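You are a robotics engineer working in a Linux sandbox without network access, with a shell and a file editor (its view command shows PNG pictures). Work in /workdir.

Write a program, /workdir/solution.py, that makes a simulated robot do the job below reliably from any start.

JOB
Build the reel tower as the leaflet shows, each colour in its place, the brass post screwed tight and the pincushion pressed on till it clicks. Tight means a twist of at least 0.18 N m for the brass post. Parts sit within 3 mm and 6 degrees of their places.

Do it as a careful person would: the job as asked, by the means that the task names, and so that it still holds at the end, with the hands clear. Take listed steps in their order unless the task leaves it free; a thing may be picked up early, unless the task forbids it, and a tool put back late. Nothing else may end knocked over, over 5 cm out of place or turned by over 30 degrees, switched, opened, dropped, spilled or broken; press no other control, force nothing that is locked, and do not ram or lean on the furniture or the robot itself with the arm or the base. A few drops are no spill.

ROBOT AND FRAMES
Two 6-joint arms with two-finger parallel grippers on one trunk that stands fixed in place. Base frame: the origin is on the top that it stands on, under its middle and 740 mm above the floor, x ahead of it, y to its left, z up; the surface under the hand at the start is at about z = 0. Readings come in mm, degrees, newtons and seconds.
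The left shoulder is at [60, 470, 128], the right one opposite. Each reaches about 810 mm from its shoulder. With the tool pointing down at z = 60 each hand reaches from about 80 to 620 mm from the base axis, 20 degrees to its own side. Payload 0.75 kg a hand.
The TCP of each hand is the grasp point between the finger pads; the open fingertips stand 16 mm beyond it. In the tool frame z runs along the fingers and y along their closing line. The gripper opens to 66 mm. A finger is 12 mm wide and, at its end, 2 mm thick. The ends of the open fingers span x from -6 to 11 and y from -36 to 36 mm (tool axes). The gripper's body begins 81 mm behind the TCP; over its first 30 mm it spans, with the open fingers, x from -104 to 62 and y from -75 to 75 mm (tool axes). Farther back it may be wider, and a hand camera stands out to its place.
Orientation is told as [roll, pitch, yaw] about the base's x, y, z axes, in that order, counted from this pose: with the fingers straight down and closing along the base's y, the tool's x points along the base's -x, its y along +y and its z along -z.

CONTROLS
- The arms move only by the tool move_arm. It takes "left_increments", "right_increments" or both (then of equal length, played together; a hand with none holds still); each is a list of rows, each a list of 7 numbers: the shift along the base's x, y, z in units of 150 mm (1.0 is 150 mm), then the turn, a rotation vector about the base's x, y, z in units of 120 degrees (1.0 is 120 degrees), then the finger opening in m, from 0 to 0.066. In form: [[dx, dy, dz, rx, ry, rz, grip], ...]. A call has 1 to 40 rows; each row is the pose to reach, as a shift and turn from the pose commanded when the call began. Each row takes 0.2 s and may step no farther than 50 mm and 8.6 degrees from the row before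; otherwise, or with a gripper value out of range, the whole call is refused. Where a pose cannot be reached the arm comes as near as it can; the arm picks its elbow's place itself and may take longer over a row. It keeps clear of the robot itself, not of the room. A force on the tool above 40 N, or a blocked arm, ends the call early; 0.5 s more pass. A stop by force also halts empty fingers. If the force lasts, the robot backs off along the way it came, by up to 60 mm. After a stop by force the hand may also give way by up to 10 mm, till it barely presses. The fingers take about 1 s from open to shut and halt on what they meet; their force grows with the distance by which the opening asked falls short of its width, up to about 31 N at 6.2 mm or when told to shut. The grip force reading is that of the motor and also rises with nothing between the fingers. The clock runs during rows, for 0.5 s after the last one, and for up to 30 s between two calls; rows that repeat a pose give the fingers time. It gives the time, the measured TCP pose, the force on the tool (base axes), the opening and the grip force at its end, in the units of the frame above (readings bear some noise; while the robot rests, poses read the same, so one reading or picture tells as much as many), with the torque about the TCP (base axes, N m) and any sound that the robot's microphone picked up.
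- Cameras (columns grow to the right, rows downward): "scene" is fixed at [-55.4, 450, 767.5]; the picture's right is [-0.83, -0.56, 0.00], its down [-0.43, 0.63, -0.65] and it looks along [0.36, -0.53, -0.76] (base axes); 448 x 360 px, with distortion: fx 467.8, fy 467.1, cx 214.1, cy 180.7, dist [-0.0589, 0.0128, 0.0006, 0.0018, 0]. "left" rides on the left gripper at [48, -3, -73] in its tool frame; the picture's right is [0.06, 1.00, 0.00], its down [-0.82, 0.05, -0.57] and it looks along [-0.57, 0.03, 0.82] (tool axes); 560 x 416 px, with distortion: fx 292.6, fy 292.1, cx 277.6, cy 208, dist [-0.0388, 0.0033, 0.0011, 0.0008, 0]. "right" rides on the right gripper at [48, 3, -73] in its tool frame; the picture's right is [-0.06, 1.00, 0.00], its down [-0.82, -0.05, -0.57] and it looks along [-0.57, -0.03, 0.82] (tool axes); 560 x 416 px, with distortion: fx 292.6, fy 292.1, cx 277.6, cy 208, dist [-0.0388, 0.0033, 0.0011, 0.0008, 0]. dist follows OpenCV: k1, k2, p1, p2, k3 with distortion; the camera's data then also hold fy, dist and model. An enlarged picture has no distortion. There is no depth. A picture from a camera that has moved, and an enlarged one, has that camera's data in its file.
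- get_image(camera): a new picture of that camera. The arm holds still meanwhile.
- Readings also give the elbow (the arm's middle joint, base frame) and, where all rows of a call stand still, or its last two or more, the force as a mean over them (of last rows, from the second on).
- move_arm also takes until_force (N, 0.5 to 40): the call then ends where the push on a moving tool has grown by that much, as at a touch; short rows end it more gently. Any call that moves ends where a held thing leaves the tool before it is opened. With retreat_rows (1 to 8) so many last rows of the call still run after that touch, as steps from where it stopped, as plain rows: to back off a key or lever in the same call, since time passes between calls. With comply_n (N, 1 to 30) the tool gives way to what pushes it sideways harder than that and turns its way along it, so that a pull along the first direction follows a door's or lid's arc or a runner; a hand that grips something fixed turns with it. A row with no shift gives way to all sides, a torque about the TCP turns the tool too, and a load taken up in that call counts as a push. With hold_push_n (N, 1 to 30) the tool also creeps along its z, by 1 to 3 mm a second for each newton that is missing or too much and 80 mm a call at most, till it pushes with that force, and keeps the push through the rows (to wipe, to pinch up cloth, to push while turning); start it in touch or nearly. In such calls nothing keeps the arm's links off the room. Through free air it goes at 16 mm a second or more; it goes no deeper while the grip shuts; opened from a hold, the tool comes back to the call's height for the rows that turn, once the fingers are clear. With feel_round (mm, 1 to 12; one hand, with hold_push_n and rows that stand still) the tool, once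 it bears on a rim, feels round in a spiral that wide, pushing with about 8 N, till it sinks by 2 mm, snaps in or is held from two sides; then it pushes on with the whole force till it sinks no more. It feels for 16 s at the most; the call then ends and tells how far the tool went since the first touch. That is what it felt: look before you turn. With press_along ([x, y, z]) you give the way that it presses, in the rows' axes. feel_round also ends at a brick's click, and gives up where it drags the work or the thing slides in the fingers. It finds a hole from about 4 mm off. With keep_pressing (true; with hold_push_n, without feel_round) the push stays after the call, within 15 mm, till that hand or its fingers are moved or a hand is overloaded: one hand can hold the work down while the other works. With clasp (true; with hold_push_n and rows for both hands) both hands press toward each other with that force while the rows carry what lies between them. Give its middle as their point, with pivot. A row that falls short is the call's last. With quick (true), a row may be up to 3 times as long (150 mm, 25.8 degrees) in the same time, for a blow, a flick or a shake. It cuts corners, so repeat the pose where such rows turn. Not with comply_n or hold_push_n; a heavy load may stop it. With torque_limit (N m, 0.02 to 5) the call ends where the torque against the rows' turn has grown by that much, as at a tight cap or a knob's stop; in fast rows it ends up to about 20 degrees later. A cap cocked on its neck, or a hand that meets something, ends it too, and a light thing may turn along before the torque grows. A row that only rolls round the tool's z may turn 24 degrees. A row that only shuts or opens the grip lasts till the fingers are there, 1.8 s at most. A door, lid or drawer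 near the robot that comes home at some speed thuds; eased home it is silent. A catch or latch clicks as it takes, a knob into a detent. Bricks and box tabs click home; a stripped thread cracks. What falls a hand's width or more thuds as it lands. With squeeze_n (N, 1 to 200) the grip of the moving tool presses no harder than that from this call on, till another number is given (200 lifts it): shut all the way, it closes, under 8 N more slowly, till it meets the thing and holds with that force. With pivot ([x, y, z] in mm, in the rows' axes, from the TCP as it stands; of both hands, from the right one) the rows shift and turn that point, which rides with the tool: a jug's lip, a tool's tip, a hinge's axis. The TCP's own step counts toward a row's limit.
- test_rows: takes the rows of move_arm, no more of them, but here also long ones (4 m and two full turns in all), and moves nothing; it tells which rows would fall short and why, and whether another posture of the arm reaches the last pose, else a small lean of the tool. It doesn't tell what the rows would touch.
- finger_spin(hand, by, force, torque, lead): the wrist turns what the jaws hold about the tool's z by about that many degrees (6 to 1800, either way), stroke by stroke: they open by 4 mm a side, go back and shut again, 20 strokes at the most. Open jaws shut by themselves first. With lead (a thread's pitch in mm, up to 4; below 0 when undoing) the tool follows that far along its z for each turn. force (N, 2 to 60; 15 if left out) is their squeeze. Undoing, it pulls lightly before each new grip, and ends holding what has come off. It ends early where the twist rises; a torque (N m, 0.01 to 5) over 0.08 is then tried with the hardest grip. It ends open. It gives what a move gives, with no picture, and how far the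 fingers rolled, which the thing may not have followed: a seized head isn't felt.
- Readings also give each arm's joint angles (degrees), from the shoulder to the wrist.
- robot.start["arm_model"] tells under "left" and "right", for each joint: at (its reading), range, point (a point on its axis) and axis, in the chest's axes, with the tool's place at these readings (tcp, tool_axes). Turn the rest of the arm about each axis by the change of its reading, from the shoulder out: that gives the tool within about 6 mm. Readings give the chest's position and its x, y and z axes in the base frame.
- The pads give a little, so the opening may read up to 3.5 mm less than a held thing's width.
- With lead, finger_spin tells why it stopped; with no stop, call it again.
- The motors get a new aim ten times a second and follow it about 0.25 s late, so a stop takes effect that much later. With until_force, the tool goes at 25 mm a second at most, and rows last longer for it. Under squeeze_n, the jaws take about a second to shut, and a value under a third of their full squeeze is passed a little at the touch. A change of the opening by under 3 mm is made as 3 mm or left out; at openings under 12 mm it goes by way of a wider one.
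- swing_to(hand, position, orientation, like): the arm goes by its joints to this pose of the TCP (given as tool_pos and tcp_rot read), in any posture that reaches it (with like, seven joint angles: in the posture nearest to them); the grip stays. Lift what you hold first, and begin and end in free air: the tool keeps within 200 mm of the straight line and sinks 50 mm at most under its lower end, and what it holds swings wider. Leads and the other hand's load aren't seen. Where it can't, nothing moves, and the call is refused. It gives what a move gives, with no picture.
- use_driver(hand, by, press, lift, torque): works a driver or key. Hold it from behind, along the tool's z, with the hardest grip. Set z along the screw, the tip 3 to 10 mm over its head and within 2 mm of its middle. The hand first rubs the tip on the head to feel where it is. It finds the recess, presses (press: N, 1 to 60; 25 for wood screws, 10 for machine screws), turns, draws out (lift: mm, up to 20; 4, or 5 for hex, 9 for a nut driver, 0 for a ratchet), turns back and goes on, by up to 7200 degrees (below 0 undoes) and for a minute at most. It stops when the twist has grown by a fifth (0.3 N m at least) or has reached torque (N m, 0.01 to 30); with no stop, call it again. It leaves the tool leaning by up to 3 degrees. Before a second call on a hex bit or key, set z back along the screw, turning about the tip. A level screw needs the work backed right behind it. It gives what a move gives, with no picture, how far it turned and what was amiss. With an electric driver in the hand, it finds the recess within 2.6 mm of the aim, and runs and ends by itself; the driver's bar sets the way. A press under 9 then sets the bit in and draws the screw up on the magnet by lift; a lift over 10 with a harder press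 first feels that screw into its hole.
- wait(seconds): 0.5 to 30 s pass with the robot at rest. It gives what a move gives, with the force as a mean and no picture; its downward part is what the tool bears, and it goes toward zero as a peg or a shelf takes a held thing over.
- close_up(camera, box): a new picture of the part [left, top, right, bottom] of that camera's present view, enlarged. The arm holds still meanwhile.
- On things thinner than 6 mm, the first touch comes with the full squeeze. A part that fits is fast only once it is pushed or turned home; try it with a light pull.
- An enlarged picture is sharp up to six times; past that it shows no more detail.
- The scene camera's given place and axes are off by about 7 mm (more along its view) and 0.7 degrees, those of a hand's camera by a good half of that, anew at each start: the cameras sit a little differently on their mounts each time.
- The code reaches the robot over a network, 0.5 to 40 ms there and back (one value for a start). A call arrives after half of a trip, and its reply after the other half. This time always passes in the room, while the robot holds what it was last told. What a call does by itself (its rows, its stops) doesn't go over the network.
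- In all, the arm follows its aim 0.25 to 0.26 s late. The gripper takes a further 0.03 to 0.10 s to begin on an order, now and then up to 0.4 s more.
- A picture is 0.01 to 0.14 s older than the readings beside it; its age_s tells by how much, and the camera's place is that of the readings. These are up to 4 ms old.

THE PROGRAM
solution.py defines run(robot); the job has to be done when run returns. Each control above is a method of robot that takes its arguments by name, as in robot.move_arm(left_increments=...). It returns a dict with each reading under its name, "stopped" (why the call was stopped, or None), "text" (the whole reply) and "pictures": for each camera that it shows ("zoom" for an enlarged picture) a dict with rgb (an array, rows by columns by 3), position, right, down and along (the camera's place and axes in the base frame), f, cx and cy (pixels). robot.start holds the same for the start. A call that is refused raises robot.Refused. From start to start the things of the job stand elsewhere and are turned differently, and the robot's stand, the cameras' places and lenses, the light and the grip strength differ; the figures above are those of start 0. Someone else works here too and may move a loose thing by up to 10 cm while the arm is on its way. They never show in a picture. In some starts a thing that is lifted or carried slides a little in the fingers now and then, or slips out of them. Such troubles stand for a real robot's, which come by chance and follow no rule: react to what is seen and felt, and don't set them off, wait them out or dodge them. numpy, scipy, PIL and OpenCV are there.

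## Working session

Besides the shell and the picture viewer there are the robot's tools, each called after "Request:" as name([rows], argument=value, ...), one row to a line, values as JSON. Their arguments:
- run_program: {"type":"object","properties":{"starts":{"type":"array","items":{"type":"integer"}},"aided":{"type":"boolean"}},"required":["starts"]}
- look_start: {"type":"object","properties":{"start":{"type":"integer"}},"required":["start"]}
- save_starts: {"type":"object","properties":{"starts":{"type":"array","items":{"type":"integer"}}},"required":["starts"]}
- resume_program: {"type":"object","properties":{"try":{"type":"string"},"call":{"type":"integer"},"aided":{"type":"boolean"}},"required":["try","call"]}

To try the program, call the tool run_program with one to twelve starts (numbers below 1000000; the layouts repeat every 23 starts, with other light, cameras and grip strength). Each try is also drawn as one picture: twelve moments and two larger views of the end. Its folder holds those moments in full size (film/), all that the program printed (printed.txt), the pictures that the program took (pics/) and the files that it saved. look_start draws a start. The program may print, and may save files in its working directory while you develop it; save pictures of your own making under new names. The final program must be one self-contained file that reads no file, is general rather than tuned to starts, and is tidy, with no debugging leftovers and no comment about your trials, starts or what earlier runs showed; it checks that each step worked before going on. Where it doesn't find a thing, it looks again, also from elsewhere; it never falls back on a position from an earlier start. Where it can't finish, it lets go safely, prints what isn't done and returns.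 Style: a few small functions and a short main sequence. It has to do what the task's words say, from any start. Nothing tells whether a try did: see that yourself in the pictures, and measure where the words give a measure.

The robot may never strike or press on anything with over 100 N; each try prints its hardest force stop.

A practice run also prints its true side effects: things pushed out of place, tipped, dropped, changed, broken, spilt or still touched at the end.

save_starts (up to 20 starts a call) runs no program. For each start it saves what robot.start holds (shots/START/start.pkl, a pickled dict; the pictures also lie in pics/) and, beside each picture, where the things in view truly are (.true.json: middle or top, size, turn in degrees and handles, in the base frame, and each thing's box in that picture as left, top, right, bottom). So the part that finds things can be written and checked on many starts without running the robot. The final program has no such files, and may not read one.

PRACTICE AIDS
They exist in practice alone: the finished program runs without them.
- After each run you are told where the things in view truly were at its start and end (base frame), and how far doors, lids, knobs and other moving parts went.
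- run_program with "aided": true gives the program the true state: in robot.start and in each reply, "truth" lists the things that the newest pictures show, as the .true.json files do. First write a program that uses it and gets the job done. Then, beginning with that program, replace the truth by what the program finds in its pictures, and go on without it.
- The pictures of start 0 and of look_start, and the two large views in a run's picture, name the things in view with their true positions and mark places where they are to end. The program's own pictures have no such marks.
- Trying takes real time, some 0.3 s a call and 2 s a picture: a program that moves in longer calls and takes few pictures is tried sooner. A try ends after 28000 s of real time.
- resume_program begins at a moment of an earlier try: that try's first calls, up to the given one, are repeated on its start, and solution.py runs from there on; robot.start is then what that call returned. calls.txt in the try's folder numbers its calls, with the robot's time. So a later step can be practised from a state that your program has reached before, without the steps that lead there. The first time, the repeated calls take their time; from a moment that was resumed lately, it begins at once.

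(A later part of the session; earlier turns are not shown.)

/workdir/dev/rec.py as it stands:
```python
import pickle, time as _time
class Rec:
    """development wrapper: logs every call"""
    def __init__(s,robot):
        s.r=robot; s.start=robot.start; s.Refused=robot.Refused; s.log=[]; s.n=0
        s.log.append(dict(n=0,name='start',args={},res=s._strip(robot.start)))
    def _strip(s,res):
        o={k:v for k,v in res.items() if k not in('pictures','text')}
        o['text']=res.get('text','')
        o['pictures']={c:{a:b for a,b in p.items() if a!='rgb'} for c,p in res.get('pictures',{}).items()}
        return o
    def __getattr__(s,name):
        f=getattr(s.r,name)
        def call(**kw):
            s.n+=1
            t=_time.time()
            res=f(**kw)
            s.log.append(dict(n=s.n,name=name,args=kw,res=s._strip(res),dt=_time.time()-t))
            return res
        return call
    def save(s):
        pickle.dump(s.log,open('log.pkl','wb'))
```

View /workdir/pics/m1.png

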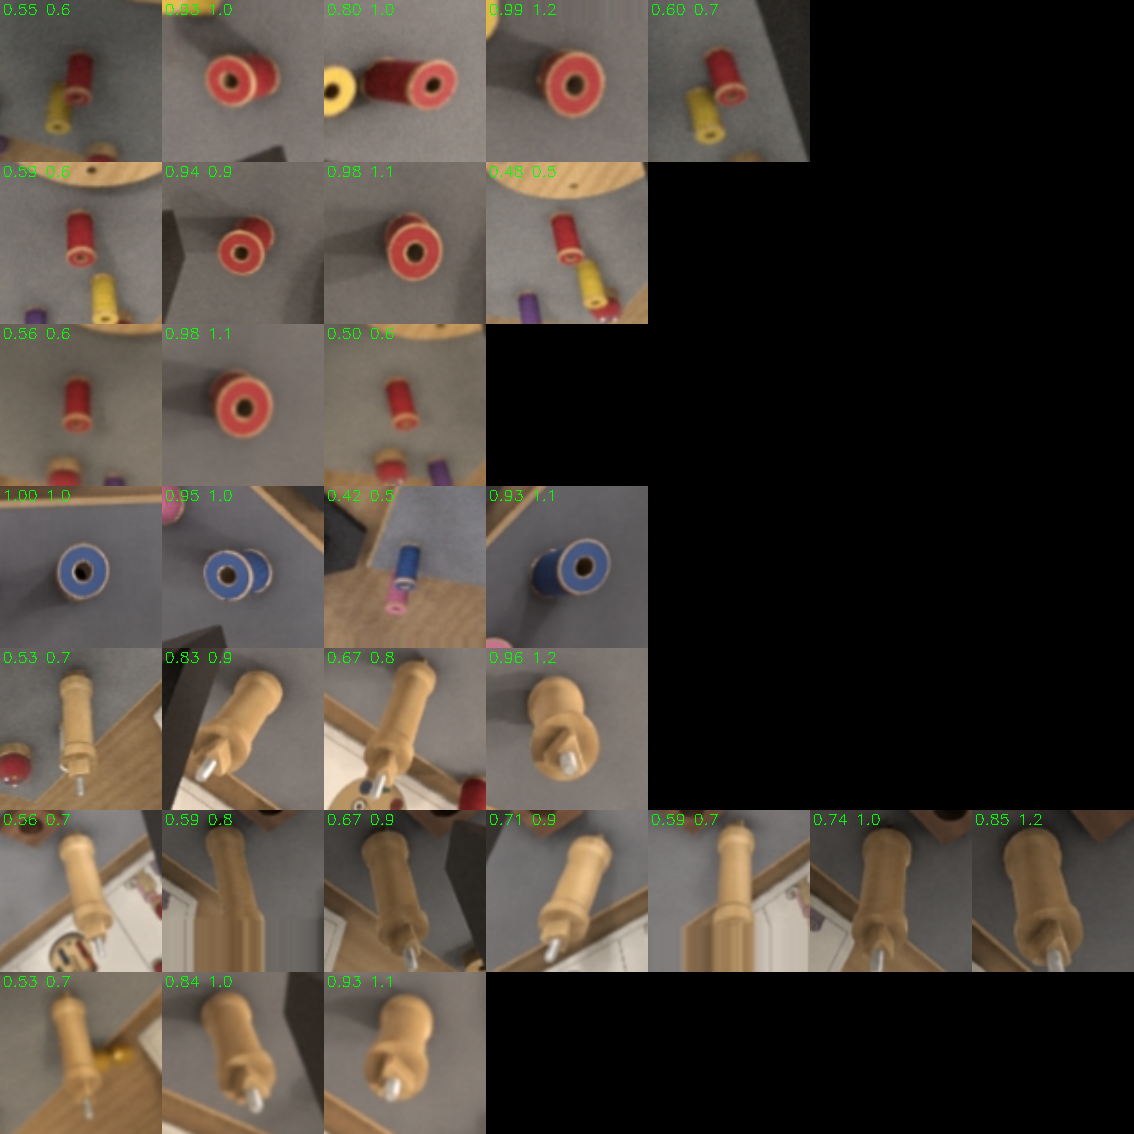

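```bash
cd /workdir && ls src dev && wc -l src/*.py dev/*.py && cat build.sh
```

```text
dev:
a1.py
a2.py
a3.py
a4.py
a5.py
a6.py
cal006.pkl
cal007.pkl
common.py
err009.pkl
exp1.py
exp2.py
exp3.py
exp4.py
exp5.py
exp6.py
exp7.py
fit0.py
g1.py
g2.py
g3.py
g4.py
geo.py
kin.py
off.py
pfit.py
plan0.py
rec.py
sub.py
t1.py
t2.py
util.py

src:
a_geometry.py
b_shapes.py
c_camera.py
c_search.py
d_arm.py
e_bench.py
f_looking.py
g_handling.py
    84 src/a_geometry.py
   256 src/b_shapes.py
   134 src/c_camera.py
   146 src/c_search.py
   251 src/d_arm.py
   167 src/e_bench.py
   126 src/f_looking.py
   132 src/g_handling.py
    17 dev/a1.py
    35 dev/a2.py
    37 dev/a3.py
    23 dev/a4.py
    20 dev/a5.py
    19 dev/a6.py
    54 dev/common.py
    34 dev/exp1.py
    44 dev/exp2.py
    50 dev/exp3.py
    37 dev/exp4.py
    23 dev/exp5.py
    19 dev/exp6.py
     9 dev/exp7.py
    36 dev/fit0.py
    13 dev/g1.py
     7 dev/g2.py
     8 dev/g3.py
     8 dev/g4.py
    43 dev/geo.py
    34 dev/kin.py
    31 dev/off.py
    63 dev/pfit.py
    11 dev/plan0.py
    22 dev/rec.py
     4 dev/sub.py
    17 dev/t1.py
    25 dev/t2.py
    48 dev/util.py
  2087 total
#!/bin/bash
# usage: build.sh extra.py...   (development build)
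cat src/[a-y]_*.py dev/rec.py "$@" > solution.py
python3 -m py_compile solution.py
```

```bash
cd /workdir && cat src/a_geometry.py src/b_shapes.py
```

```text
"""Builds the reel tower of the leaflet with two soft arms and their hand cameras.

Lengths are in mm and angles in degrees. A pose is a 4 x 4 matrix in the base frame.
"""
import dataclasses
import functools
import itertools

import cv2
import numpy as np
from scipy.ndimage import gaussian_filter1d
from scipy.optimize import least_squares
from scipy.spatial import ConvexHull
from scipy.spatial.transform import Rotation

X, Y, Z = np.eye(3)
TOOL_DOWN = np.diag([-1., 1, -1])


class Trouble(Exception):
    """A step did not work out."""


# ------------------------------------------------------------------ geometry

def turn(vector):
    """Rotation matrix of a rotation vector."""
    return Rotation.from_rotvec(np.array(vector, float), degrees=True).as_matrix()


def turn_vector(matrix):
    return Rotation.from_matrix(matrix).as_rotvec(degrees=True)


def pose(place=(0, 0, 0), rotation=np.eye(3)):
    matrix = np.eye(4)
    matrix[:3, :3], matrix[:3, 3] = rotation, place
    return matrix


def moved(frame, points):
    return np.asarray(points) @ frame[:3, :3].T + frame[:3, 3]


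def nudged(frame, change):
    """The pose shifted by change[:3] and turned about its own origin by change[3:]."""
    return pose(frame[:3, 3] + change[:3], turn(change[3:]) @ frame[:3, :3])


def shifted(frame, shift):
    return pose(frame[:3, 3] + shift, frame[:3, :3])


def difference(start, end):
    """The change that nudges one pose into another."""
    return np.r_[end[:3, 3] - start[:3, 3], turn_vector(end[:3, :3] @ start[:3, :3].T)]


def unit(vectors):
    return vectors / (np.linalg.norm(vectors, axis=-1, keepdims=True) + 1e-12)


def heading(angles):
    """Level unit vectors at these angles from x."""
    angles = np.radians(angles)
    return np.stack([np.cos(angles), np.sin(angles), 0 * angles], -1)


def bearing(vector):
    return np.degrees(np.arctan2(vector[1], vector[0]))


def angle_between(first, second):
    return np.degrees(np.arccos(np.clip(unit(first) @ unit(second), -1, 1)))


def axes(along, across):
    """Rotation whose z is `along` and whose y is as near as can be to `across`."""
    along = unit(np.asarray(along, float))
    first = unit(np.cross(across, along))
    return np.column_stack([first, np.cross(along, first), along])


inverse, length = np.linalg.inv, np.linalg.norm


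# ------------------------------------------------------------------ shapes

def ring(radius, height, centre=(0, 0), count=24):
    return radius * heading(np.arange(count) * 360 / count) + [*centre, height]


def flat(corners, height):
    return np.c_[corners, np.full(len(corners), height)]


def box_corners(*spans):
    return np.array(list(itertools.product(*spans)), float)


class Shape:
    """Convex pieces for hiding and bumping, and the lines that a camera sees on them."""

    def __init__(self):
        self.planes, self.pieces, self.corners, self.cones = [], [], np.zeros((0, 3)), []
        self.points, self.tangents, self.skin, self.normals = (np.zeros((0, 3)) for _ in range(4))

    def solid(self, corners, spacing=4.):
        hull = ConvexHull(corners)
        self.planes.append(np.unique(hull.equations.round(5), axis=0))
        self.pieces.append(corners[hull.vertices])
        self.corners = np.vstack(self.pieces)
        if spacing:
            triangles, random = corners[hull.simplices], np.random.default_rng(0)
            areas = length(np.cross(triangles[:, 1] - triangles[:, 0], triangles[:, 2] - triangles[:, 0]), axis=1)
            chosen = random.choice(len(areas), int(hull.area / spacing ** 2) + 1, p=areas / areas.sum())
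            self.skin = np.r_[self.skin, np.einsum("ij,ijk->ik", random.dirichlet([1, 1, 1], len(chosen)), triangles[chosen])]
            self.normals = np.r_[self.normals, hull.equations[chosen, :3]]
        return self

    def turned(self, *profile, outlined=True):
        """A convex turned piece from its (radius, height) profile."""
        self.cones += list(zip(profile, profile[1:])) if outlined else []
        return self.solid(np.vstack([ring(radius, height) for radius, height in profile]))

    def prism(self, corners, low, high, spacing=4.):
        return self.solid(np.r_[flat(corners, low), flat(corners, high)], spacing)

    def line(self, points, tangents):
        self.points, self.tangents = np.r_[self.points, points], np.r_[self.tangents, unit(tangents)]
        return self

    def circle(self, radius, height, centre=(0, 0)):
        points = ring(radius, height, centre, int(np.clip(3 * radius, 20, 120)))
        return self.line(points, np.cross(Z, points - [*centre, height]))

    def edges(self, corners, closed=True, spacing=2.):
        for start, end in list(zip(corners, np.roll(corners, -1, 0)))[:None if closed else -1]:
            count = int(length(end - start) / spacing)
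            steps = (np.arange(count)[:, None] + 1) / (count + 1)
            self.line(start + steps * (end - start), np.tile(end - start, (count, 1)))
        return self

    def lines_from(self, eye):
        """Points and tangents of the lines, with the outlines of turned pieces as this eye sees them."""
        points, tangents = [self.points], [self.tangents]
        for (low_radius, low), (high_radius, high) in self.cones:
            cosine = (low_radius + (high_radius - low_radius) * (eye[2] - low) / (high - low)) / (length(eye[:2]) + 1e-6)
            if abs(cosine) < .97:
                count = int(abs(high - low) / 1.6) + 1
                steps = (np.arange(count)[:, None] + .5) / count
                for side in heading(bearing(eye) + np.degrees(np.arccos(cosine)) * np.array([1, -1])):
                    start, end = low_radius * side + low * Z, high_radius * side + high * Z
                    points.append(start + steps * (end - start))
                    tangents.append(np.tile(unit(end - start), (count, 1)))
        return np.vstack(points), np.vstack(tangents)

    def distance(self, points):
        """About how far the points lie outside."""
        return np.min([(points @ planes[:, :3].T + planes[:, 3]).max(-1) for planes in self.planes], 0)

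    def hides(self, eye, points):
        """Which of the points lie behind or inside, as seen from the eye."""
        hidden = np.zeros(len(points), bool)
        middle, rays = self.corners.mean(0), points - eye
        nearest = eye + rays * (rays @ (middle - eye) / (rays ** 2).sum(1)).clip(0, 1)[:, None]
        near = length(nearest - middle, axis=1) < length(self.corners - middle, axis=1).max()
        points = points[near]
        for planes in self.planes if near.any() else []:
            height = points @ planes[:, :3].T + planes[:, 3] + .12
            slope = (eye - points) @ planes[:, :3].T + 1e-9
            crossing = -height / slope
            enters, leaves = np.where(slope < 0, crossing, 0).max(1), np.where(slope > 0, crossing, 1).min(1)
            hidden[near] |= np.maximum(enters, 0) < np.minimum(leaves, 1)
        return hidden


def fingers(opening, margin=0.):
    """The two fingers in the tool's frame, grown by a margin."""
    shape = Shape()
    sections = [(16, -1.5, 10.5, 0, 2.5), (-22, -19, 18, 1.5, 19), (-48, -30, 30, 3, 28), (-62, -31, 31, 4, 29)]
    for side in (1, -1):
        shape.solid(np.vstack([box_corners((back - margin, front + margin),
                                           (side * (opening / 2 + inner - margin), side * (opening / 2 + outer + margin)),
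                                           [height + margin]) for height, back, front, inner, outer in sections]), 0)
    return shape


def triangle(side, corner):
    """Corners of a triangle with cut corners, one of them on x; its sides and cuts lie that far from the middle."""
    half = (side - corner / 2) / np.sin(np.radians(60))
    return np.array([(corner * heading(angle) + sign * half * heading(angle + 90))[:2]
                     for angle in (0, 120, 240) for sign in (-1, 1)])


SOCKET, TENON = triangle(6.2, 10), triangle(5.8, 9.4)
FOOT_HOLES, TIER_HOLES = 66.3 * heading(np.arange(5) * 72.), 37 * heading(np.arange(3) * 120.)
RACK_HOLES = box_corners((-27.5, 27.5), (-72, -24, 24, 72), [0])


def foot_shape():
    """The round foot; its origin is the middle of its top, and its diamond lies toward -x."""
    shape = Shape().turned((85.05, -24), (85.05, 0), outlined=False).circle(85.05, 0).edges(flat(SOCKET, 0))
    for hole in FOOT_HOLES:
        shape.circle(4.2, 0, hole[:2])
    return shape.edges(flat([(-61.65, 0), (-69.25, 12.7), (-76.85, 0), (-69.25, -12.7)], 0))


def slab_shape(half_x, half_y, height, hole_radius, holes):
    """The rack for the pegs, or the small block beside it."""
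    corners = np.array([(1, 1), (-1, 1), (-1, -1), (1, -1)]) * [half_x, half_y]
    shape = Shape().prism(corners, 0, height).edges(flat(corners, height)).edges(flat(corners, 0))
    for hole in holes:
        shape.circle(hole_radius, height, hole[:2])
    return shape


def peg_shape():
    return Shape().turned((2.8, 0), (4, 1.3), (4, 60.7), (2.8, 62)).circle(3.2, .2).circle(3.2, 61.8)


def reel_shape():
    shape = Shape().turned((13, 0), (13, 3)).turned((12.2, 3), (12.2, 41)).turned((13, 41), (13, 44))
    for radius, height in [(13, .4), (11.85, 0), (5.4, 0), (12.25, 3)]:
        shape.circle(radius, height).circle(radius, 44 - height)
    return shape


def column_shape():
    shape = Shape().turned((15, 13), (15, 21), (12.5, 25)).turned((12.5, 25), (12.5, 76))
    shape.turned((12.5, 76), (15, 80), (15, 88)).turned((2.95, 101.5), (2.95, 113.8), (2, 115))
    for radius, height in [(15, 13), (15, 21), (12.5, 25), (15, 80), (15, 88), (2, 115)]:
        shape.circle(radius, height)
    for low, high in (0, 13), (88, 101.5):
        shape.prism(TENON, low, high).edges(flat(TENON, low + .2)).edges(flat(TENON, high - .2))
        for corner in TENON:
            shape.edges(np.array([[*corner, low], [*corner, high]]), closed=False)
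    return shape


def tier_shape():
    shape = Shape().turned((20, 0), (20, 14), outlined=False).edges(flat(SOCKET, 14))
    for hole in TIER_HOLES:
        arc = hole + 15 * heading(bearing(hole) + np.linspace(-90, 90, 19))
        roots = arc[[0, -1]] - .64 * hole
        shape.prism(np.r_[arc, roots][:, :2], 0, 14).circle(4.2, 14, hole[:2])
        for level in (0 * Z, 14 * Z):
            shape.line(arc + level, np.cross(Z, arc - hole))
            for side in (0, -1):
                shape.edges(np.array([roots[side], arc[side]]) + level, closed=False)
    return shape


def post_shape():
    shape = Shape().turned((11, 0), (11, 16), (7, 20)).turned((7, 20), (7, 30)).turned((7, 30), (11, 34))
    shape.turned((13, 34), (13, 52)).turned((4, 52), (4, 59), (3, 60))
    for radius, height in [(3.8, 0), (11, 0), (11, 16), (13, 34), (13, 52), (3, 60)]:
        shape.circle(radius, height)
    return shape


def cushion_shape():
    dome = [(19.9 * np.cos(angle) ** .8, 17 + 14 * np.sin(angle)) for angle in np.radians(np.arange(-10, 81, 6))]
    return Shape().turned((20, 0), (20, 12.5)).circle(20, 0).circle(20, 12.5).turned(*dome)


@functools.cache
def hand_shape(opening):
    """Fingers, rail, both camera housings and wrist."""
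    shape = fingers(opening)
    for spans in [((-35, 35), (-77, 77), (-125, -74)), ((-112, -30), (-26, 26), (-140, -85)),
                  ((30, 64), (-12, 12), (-98, -72)), ((-38, 38), (-38, 38), (-240, -125))]:
        shape.solid(box_corners(*spans), 0)
    return shape


def tilted(place, azimuth=0, tilt=0):
    """A tool pose that points down and leans toward an azimuth; at a positive tilt the camera is underneath."""
    return pose(place, turn(azimuth * Z) @ turn(-tilt * Y) @ TOOL_DOWN)


def spun(frame, angle):
    return frame @ pose(rotation=turn(angle * Z))


@dataclasses.dataclass(eq=False)
class Kind:
    """What parts of one make have in common."""
    shape: Shape
    width: float = 0          # between the pads
    grips: tuple = ()         # tool poses in the part's frame
    step: int = 15            # a grip may go round the part's axis by multiples of this
    symmetry: int = 15        # the part is the same after a turn of this much
    reversible: bool = False  # both ends are alike
    flat: bool = False        # it does not lie on its side, and things may lie on it
    weight: float = .1        # N

    def middle(self):
        return (self.shape.corners[:, 2].min() + self.shape.corners[:, 2].max()) / 2 * Z

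    def radius(self):
        return length(self.shape.corners - self.middle, axis=1).max()


def grips_at(place, azimuth=0, pad=(3, 0, 9), tilts=(0, 12, 24, 34, 44, 54, -24, -36, -46, -56)):
    """Tool poses that put this point of the pads at a place."""
    return [tilted(place, azimuth, tilt) @ inverse(pose(pad)) for tilt in tilts]


FOOT = Kind(foot_shape(), symmetry=72, flat=True)
RACK = Kind(slab_shape(42, 86.5, 12.5, 4.6, RACK_HOLES), symmetry=180, flat=True)
BLOCK = Kind(slab_shape(20.5, 20.5, 14, 10.5, [0 * X]), symmetry=90, flat=True)
PEG = Kind(peg_shape(), 8, grips_at(44 * Z), reversible=True, weight=0)
REEL = Kind(reel_shape(), 24.4, grips_at(27 * Z), reversible=True)
COLUMN = Kind(column_shape(), 30, grips_at(83 * Z), symmetry=120, weight=.3)
TIER = Kind(tier_shape(), 30, grips_at((31, 0, 7.5), 180, (4, 0, 11.5)) + grips_at((31, 0, 7.5), 0, (4, 0, 11.5)),
            step=120, symmetry=120, flat=True)
POST = Kind(post_shape(), 26, grips_at(42 * Z), weight=1.6)
CUSHION = Kind(cushion_shape(), 40, grips_at(8 * Z, 0, (3, 0, 11)))


@dataclasses.dataclass(eq=False)
class Part:
    name: str
    kind: Kind
    colour: str
    frame: np.ndarray = None

    @property
    def middle(self):
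        return moved(self.frame, self.kind.middle)

    @property
    def corners(self):
        return moved(self.frame, self.kind.shape.corners)

    def distance(self, points):
        return self.kind.shape.distance(moved(inverse(self.frame), points))
```

```bash
cd /workdir && cat src/c_camera.py src/c_search.py
```

```text
# ------------------------------------------------------------------ pictures

class View:
    """A picture with the calibrated pose of its camera."""

    def __init__(self, picture, frame, occluders=(), grey=None):
        self.rgb, self.grey = picture["rgb"].astype(np.float32), grey
        self.frame, self.eye, self.occluders = frame, frame[:3, 3], list(occluders)
        self.focal = np.array([picture["f"], picture.get("fy", picture["f"])])
        self.middle = np.array([picture["cx"], picture["cy"]])
        self.distortion = np.array(picture.get("dist", np.zeros(5)), float)
        self.size = np.array(self.rgb.shape[1::-1])

    def move(self, correction):
        self.frame = correction @ self.frame
        self.eye, self.occluders = self.frame[:3, 3], [(shape, correction @ frame) for shape, frame in self.occluders]

    def project(self, points):
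        local = (points - self.eye) @ self.frame[:3, :3]
        a, b = (local[..., k] / np.maximum(local[..., 2], 1) for k in (0, 1))
        a, b = np.clip(a, -2, 2), np.clip(b, -2, 2)
        k1, k2, p1, p2, _ = self.distortion
        square = a * a + b * b
        gain = 1 + k1 * square + k2 * square ** 2
        return self.middle + self.focal * np.stack([a * gain + 2 * p1 * a * b + p2 * (square + 2 * a * a),
                                                    b * gain + 2 * p2 * a * b + p1 * (square + 2 * b * b)], -1)

    def hit(self, pixels, height):
        """Where the rays through these pixels come down to a height."""
        flat_ = (pixels - self.middle) / self.focal
        flat_ = flat_ * (1 - self.distortion[0] * (flat_ ** 2).sum(-1, keepdims=True))
        rays = flat_ @ self.frame[:3, :2].T + self.frame[:3, 2]
        return self.eye + rays * (height - self.eye[2]) / np.minimum(rays[..., 2:], -.05)

    def shows(self, pixels, margin=2):
        return ((pixels > margin) & (pixels < self.size - 1 - margin)).all(-1)

    def colours(self, pixels):
        grid = pixels.reshape(-1, pixels.shape[-2], 2).astype(np.float32)
        found = cv2.remap(self.rgb, grid, None, cv2.INTER_CUBIC, borderMode=cv2.BORDER_REPLICATE)
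        return found.reshape(pixels.shape[:-1] + (3,))

    def scale(self, point):
        """Pixels to the millimetre at a point."""
        return self.focal[0] / max((point - self.eye) @ self.frame[:3, 2], 1)

    def hidden(self, points, others=()):
        hidden = np.zeros(len(points), bool)
        for shape, frame in [*self.occluders, *others]:
            back = inverse(frame)
            hidden |= shape.hides(moved(back, self.eye), moved(back, points))
        return hidden


class EdgeScan:
    """The edges that a picture shows across the lines of a shape, within `reach` mm of where they should be."""

    STEPS = 30

    def __init__(self, view, shape, frame, reach, others=()):
        points, tangents = shape.lines_from(moved(inverse(frame), view.eye))
        points, tangents = moved(frame, points), tangents @ frame[:3, :3].T
        seen = view.shows(view.project(points)) & ~view.hidden(points, [(shape, frame), *others])
        self.points, tangents = points[seen], tangents[seen]
        self.pixels = view.project(self.points)
        along = unit(view.project(self.points + .1 * tangents) - self.pixels)
        self.across = along[:, ::-1] * [1, -1]
        self.scale = view.scale(frame[:3, 3])
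        self.step = max(reach * self.scale / self.STEPS, .4)
        self.slopes = np.stack([((view.project(moved(nudged(pose(frame[:3, 3]), change), self.points - frame[:3, 3]))
                                  - self.pixels) * self.across).sum(1) / (.01 * self.step) for change in .01 * np.eye(6)], 1)
        self.strength, self.place = self.find_edges(view, along) if seen.any() else np.zeros((2, 0, 2 * self.STEPS + 1))

    def find_edges(self, view, along):
        """For each point and step across its line: how sure an edge is there, and exactly where."""
        steps = np.arange(-self.STEPS, self.STEPS + 1)
        grid = self.pixels[:, None] + self.across[:, None] * (steps * self.step)[:, None]
        spread = np.clip(.35 * self.scale, .7, 4)
        profile = np.mean([view.colours(grid + along[:, None] * spread * k) for k in (-1, -.5, 0, .5, 1)], 0)
        blur = max(.8 / self.step, .8)
        change = gaussian_filter1d(profile, blur, axis=1, order=1) * blur
        slope, contrast = length(change, axis=2), length(change / (profile.clip(0) + 25), axis=2)
        before, after = np.roll(slope, 1, 1), np.roll(slope, -1, 1)
        peak = (slope > before) & (slope >= after) & view.shows(grid, 1) & (abs(steps) < self.STEPS)
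        sure = contrast ** 2 / (contrast ** 2 + .035 ** 2) * (.6 + .4 * contrast / (contrast + .1))
        return peak * sure, steps + (before - after) / np.minimum(2 * (before - 2 * slope + after), -1e-6)


def freedom(frame, pivot, spread):
    """The ways in which a pose may be off: by so much along and about the axes of a pivot."""
    directions, lever = pivot[:3, :3].T, frame[:3, 3] - pivot[:3, 3]
    return np.r_[np.c_[directions, np.zeros((3, 3))], np.c_[np.cross(np.radians(directions), lever), directions]].T * spread


def fit(shape, frame, views, spread, reaches=(6, 2.5, 1), others=()):
    """The pose at which the shape's lines lie on the pictures' edges, and the share of them that do.

    `spread` holds the likely error of `frame`: six numbers, or a matrix whose columns are the ways it may be off.
    """
    ways = np.diag(spread) if np.ndim(spread) == 1 else np.asarray(spread)
    start, amounts, random = frame, np.zeros(ways.shape[1]), np.random.default_rng(0)
    for reach in reaches:
        scans = [EdgeScan(view, shape, frame, reach, others) for view in views]
        strength, place, slopes = (np.vstack([getattr(scan, name) for scan in scans]) for name in ("strength", "place", "slopes"))
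        if len(strength) < 10:
            return frame, 0.
        amounts = best_amounts(strength, place, slopes @ ways, amounts, random)
        frame = nudged(start, ways @ amounts)
    scans = [EdgeScan(view, shape, frame, 1, others) for view in views]
    near = [(scan.strength * (abs(scan.place) * scan.step < max(.25 * scan.scale, .8))).max(1) for scan in scans]
    return frame, float(np.mean(np.concatenate(near) > .25)) if sum(map(len, near)) else 0.


def best_amounts(strength, place, slopes, amounts, random):
    """Searches the scans for the change that puts most points on edges, first at random and then by least squares."""
    steps, rows = EdgeScan.STEPS, np.arange(len(strength))
    identity, change = np.eye(len(amounts)), np.zeros(len(amounts))
    normal = slopes.T @ slopes / len(slopes)
    for width in (5, 3.5, 2.5, 1.7):
        offsets = np.arange(-steps, steps + 1)
        near = (strength[:, :, None] * np.exp(-.5 * ((offsets[:, None] - offsets) / width) ** 2)).max(1)
        scatter = np.linalg.cholesky(inverse(identity + normal / (width ** 2 / 2) ** 2))
        tries = change + random.normal(size=(1200, len(change))) @ scatter.T * random.uniform(0, 1.2, (1200, 1))
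        index = (tries @ slopes.T).round().astype(int).clip(-steps, steps) + steps
        scores = near[rows, index].sum(1) - .01 * len(rows) * ((amounts + tries) ** 2).sum(1)
        change = tries[scores.argmax()]
    for width in (2.5, 2, 1.5, 1.5, 1.5):
        weights = strength * np.exp(-.5 * ((place - (slopes @ change)[:, None]) / width) ** 2)
        chosen = weights.argmax(1)
        weights = weights[rows, chosen, None] * slopes / (4 * width ** 2)
        change = np.linalg.solve(weights.T @ slopes + identity, weights.T @ place[rows, chosen] - amounts)
    return amounts + change


# ------------------------------------------------------------------ searching

# Logarithms of red over green, blue over green and brightness, each against the grey of the mat
TINTS = {"wood": (.18, -.34, .4), "walnut": (.3, -.27, -.25), "brass": (.21, -.77, .05), "velvet": (.72, .01, -.13),
         "red": (.88, -.04, -.17), "orange": (.54, -.7, .11), "yellow": (.16, -.82, .29), "green": (-.2, -.43, -.05),
         "blue": (-.22, .3, -.1), "purple": (.28, .4, 0), "pink": (.46, .12, .37), "white": (.03, -.07, .5)}
TINT_SPREAD = np.array([.14, .17, .4])


def grey_of(views):
    """The colour in which a camera shows the mat: that of the bluest among the middling pixels."""
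    colours = np.vstack([view.rgb[:view.size[1] // 2:4, ::4].reshape(-1, 3) for view in views])
    colours = colours[(colours.mean(1) > 45) & (colours.mean(1) < 190)]
    blueness = colours[:, 2] / colours[:, 0]
    return np.median(colours[blueness >= np.percentile(blueness, 70)], 0)


def tint_of(colours, grey):
    logs = np.log(colours.clip(0) / grey + .08)
    return np.stack([logs[..., 0] - logs[..., 1], logs[..., 2] - logs[..., 1], np.log(np.exp(logs).mean(-1))], -1)


def likeness(tints, colour):
    return np.exp(-.5 * (((tints - TINTS[colour]) / TINT_SPREAD) ** 2).sum(-1)).astype(np.float32)


def facing_points(view, shape, frame):
    """Points on those faces of a shape that are turned toward the camera."""
    eye = moved(inverse(frame), view.eye)
    every = len(shape.skin) // 250 + 1
    skin, normals = shape.skin[::every], shape.normals[::every]
    facing = (unit(eye - skin) * normals).sum(1) > .4
    return moved(frame, skin[facing & (shape.distance(skin + .5 * normals) > 0)])


@functools.cache
def resting_poses(kind):
    """The poses in which such a part can rest on a level top at z = 0, with its middle over the origin."""
    step = np.degrees(6 / kind.radius)
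    turns = [turn(angle * Z) for angle in (np.arange(0, kind.symmetry, step) if kind.flat else [0])]
    if not kind.flat:
        turns += [turn(angle * Z) @ turn(90 * Y) for angle in np.arange(0, 180 if kind.reversible else 360, step)]
    return [pose(-(rotation @ kind.middle) * [1, 1, 0] - (kind.shape.corners @ rotation[2]).min() * Z, rotation)
            for rotation in turns]


class Search:
    """Looks through one picture for parts, by the edges and colours that the known parts do not explain."""

    BINS, BORDER = 8, 64

    def __init__(self, view, known):
        self.view, smooth = view, cv2.GaussianBlur(view.rgb, (0, 0), .9)
        self.tints, self.likenesses = tint_of(smooth, view.grey).astype(np.float32), {}
        across, down = (cv2.Sobel(smooth, -1, *way, scale=1 / 8) / (smooth + 25) for way in ((1, 0), (0, 1)))
        squares = (across ** 2).sum(2), (down ** 2).sum(2)
        self.angle = .5 * np.arctan2(2 * (across * down).sum(2), squares[0] - squares[1])
        self.edges = sum(squares) / (sum(squares) + .03 ** 2)
        self.open = np.ones(self.edges.shape, np.float32)
        for shape, frame in view.occluders:
            self.cover(shape, frame)
        self.edges *= cv2.erode(self.open, np.ones((5, 5)))
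        for part in known:
            self.explain(part)

    def cover(self, shape, frame):
        for corners in shape.pieces:
            points = moved(frame, corners)
            if ((points - self.view.eye) @ self.view.frame[:3, 2]).max() > 5:
                cv2.fillConvexPoly(self.open, cv2.convexHull(self.view.project(points).round().astype(np.int32)), 0)

    def explain(self, part):
        """Takes a known part's lines out of the search, and its colour unless things may lie on it."""
        eye = moved(inverse(part.frame), self.view.eye)
        points = part.kind.shape.lines_from(eye)[0]
        pixels = self.view.project(moved(part.frame, points[~part.kind.shape.hides(eye, points)]))
        mask = np.zeros(self.edges.shape, np.uint8)
        mask[tuple(pixels[self.view.shows(pixels)].round().astype(int).T[::-1])] = 1
        self.edges[cv2.dilate(mask, np.ones((7, 7))) > 0] *= .3
        if not part.kind.flat:
            self.cover(part.kind.shape, part.frame)

    def answers(self):
        """For each direction of an edge: how well each pixel bears one out."""
        maps = np.array([cv2.dilate(self.edges * np.cos(self.angle - np.float32(k * np.pi / self.BINS)) ** 6, np.ones((3, 3)))
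                         for k in range(self.BINS)])
        return np.pad(maps - .4 * np.roll(maps, self.BINS // 2, 0), [(0, 0)] + 2 * [(self.BORDER, self.BORDER)])

    def colours(self, colour):
        if colour not in self.likenesses:
            self.likenesses[colour] = np.pad(likeness(self.tints, colour) * self.open, self.BORDER)
        return self.likenesses[colour]

    def seeds(self, part, region):
        """Promise and pixel of the spots that have the part's colour and some edges, and are seen from above."""
        size = part.kind.radius * self.view.scale(self.view.hit(self.view.middle * [1, .5], 20)) / 4
        colours, edges = (cv2.resize(image, None, fx=.25, fy=.25, interpolation=cv2.INTER_AREA) for image in
                          (self.colours(part.colour)[self.BORDER:-self.BORDER, self.BORDER:-self.BORDER], self.edges))
        heat = cv2.GaussianBlur(colours, (0, 0), size / 4) * cv2.GaussianBlur(edges * cv2.dilate(colours, None), (0, 0), size / 2.5)
        pixels = np.indices(heat.shape)[::-1].reshape(2, -1).T * 4 + 1.5
        places = self.view.hit(pixels, 20)
        heat = heat.ravel() * region(places) * np.interp(unit(self.view.eye - places)[:, 2], [.6, .8], [0, 1])
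        while heat.max() > .003:
            seed = pixels[heat.argmax()]
            yield heat.max(), seed
            heat[length(pixels - seed, axis=1) < 3.4 * size] = 0

    def slide(self, part, frame):
        """Slides a part's picture about; gives the best score and the pose that goes with it."""
        view, shape = self.view, part.kind.shape
        eye, middle = moved(inverse(frame), view.eye), moved(frame, part.kind.middle)
        points, tangents = (rows[::len(rows) // 260 + 1] for rows in shape.lines_from(eye))
        seen = ~shape.hides(eye, points)
        pixels = view.project(moved(frame, points[seen]))
        along = view.project(moved(frame, points[seen] + tangents[seen])) - pixels
        bins = (np.arctan2(along[:, 0], -along[:, 1]) * self.BINS / np.pi).round().astype(int) % self.BINS
        reach = int(min((.6 * part.kind.radius + 3) * view.scale(middle), self.BORDER - 2))
        steps = np.arange(-reach, reach + 1, 2)

        def means(maps, spots):
            spots = spots.round().astype(int).clip(reach - self.BORDER, view.size + self.BORDER - reach - 1) + self.BORDER
            return sum(image[row - reach:row + reach + 1:2, column - reach:column + reach + 1:2]
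                       for image, (column, row) in zip(maps, spots)) / max(len(spots), 1)

        inside = view.project(facing_points(view, shape, frame))
        scores = means([self.answers[k] for k in bins], pixels) * (.25 + means(itertools.repeat(self.colours(part.colour)), inside))
        shift = steps[list(np.unravel_index(scores.argmax(), scores.shape))[::-1]]
        return scores.max(), shifted(frame, view.hit(view.project(middle) + shift, middle[2]) - middle)

    def guesses(self, part, seed, level):
        """Scores and rough poses of a part about a pixel; `level` gives the height that it would rest on."""
        floor = level(self.view.hit(seed, 20 + part.kind.middle[2] / 2))
        frames = [shifted(rest, [*self.view.hit(seed, floor + moved(rest, part.kind.middle)[2])[:2], floor])
                  for rest in resting_poses(part.kind)]
        return sorted((self.slide(part, frame) for frame in frames), key=lambda guess: -guess[0])[:2]


def best_guesses(part, searches, region, level, count):
    """Score, rough pose and picture of the best guesses at a part, from so many of the likeliest spots."""
    seeds = [(*seed, search) for search in searches for seed in itertools.islice(search.seeds(part, region), count)]
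    guesses = [(*guess, search.view) for _, seed, search in sorted(seeds, key=lambda seed: -seed[0])[:count]
               for guess in search.guesses(part, seed, level)]
    return sorted(guesses, key=lambda guess: -guess[0])[:count // 3 + 3]
```

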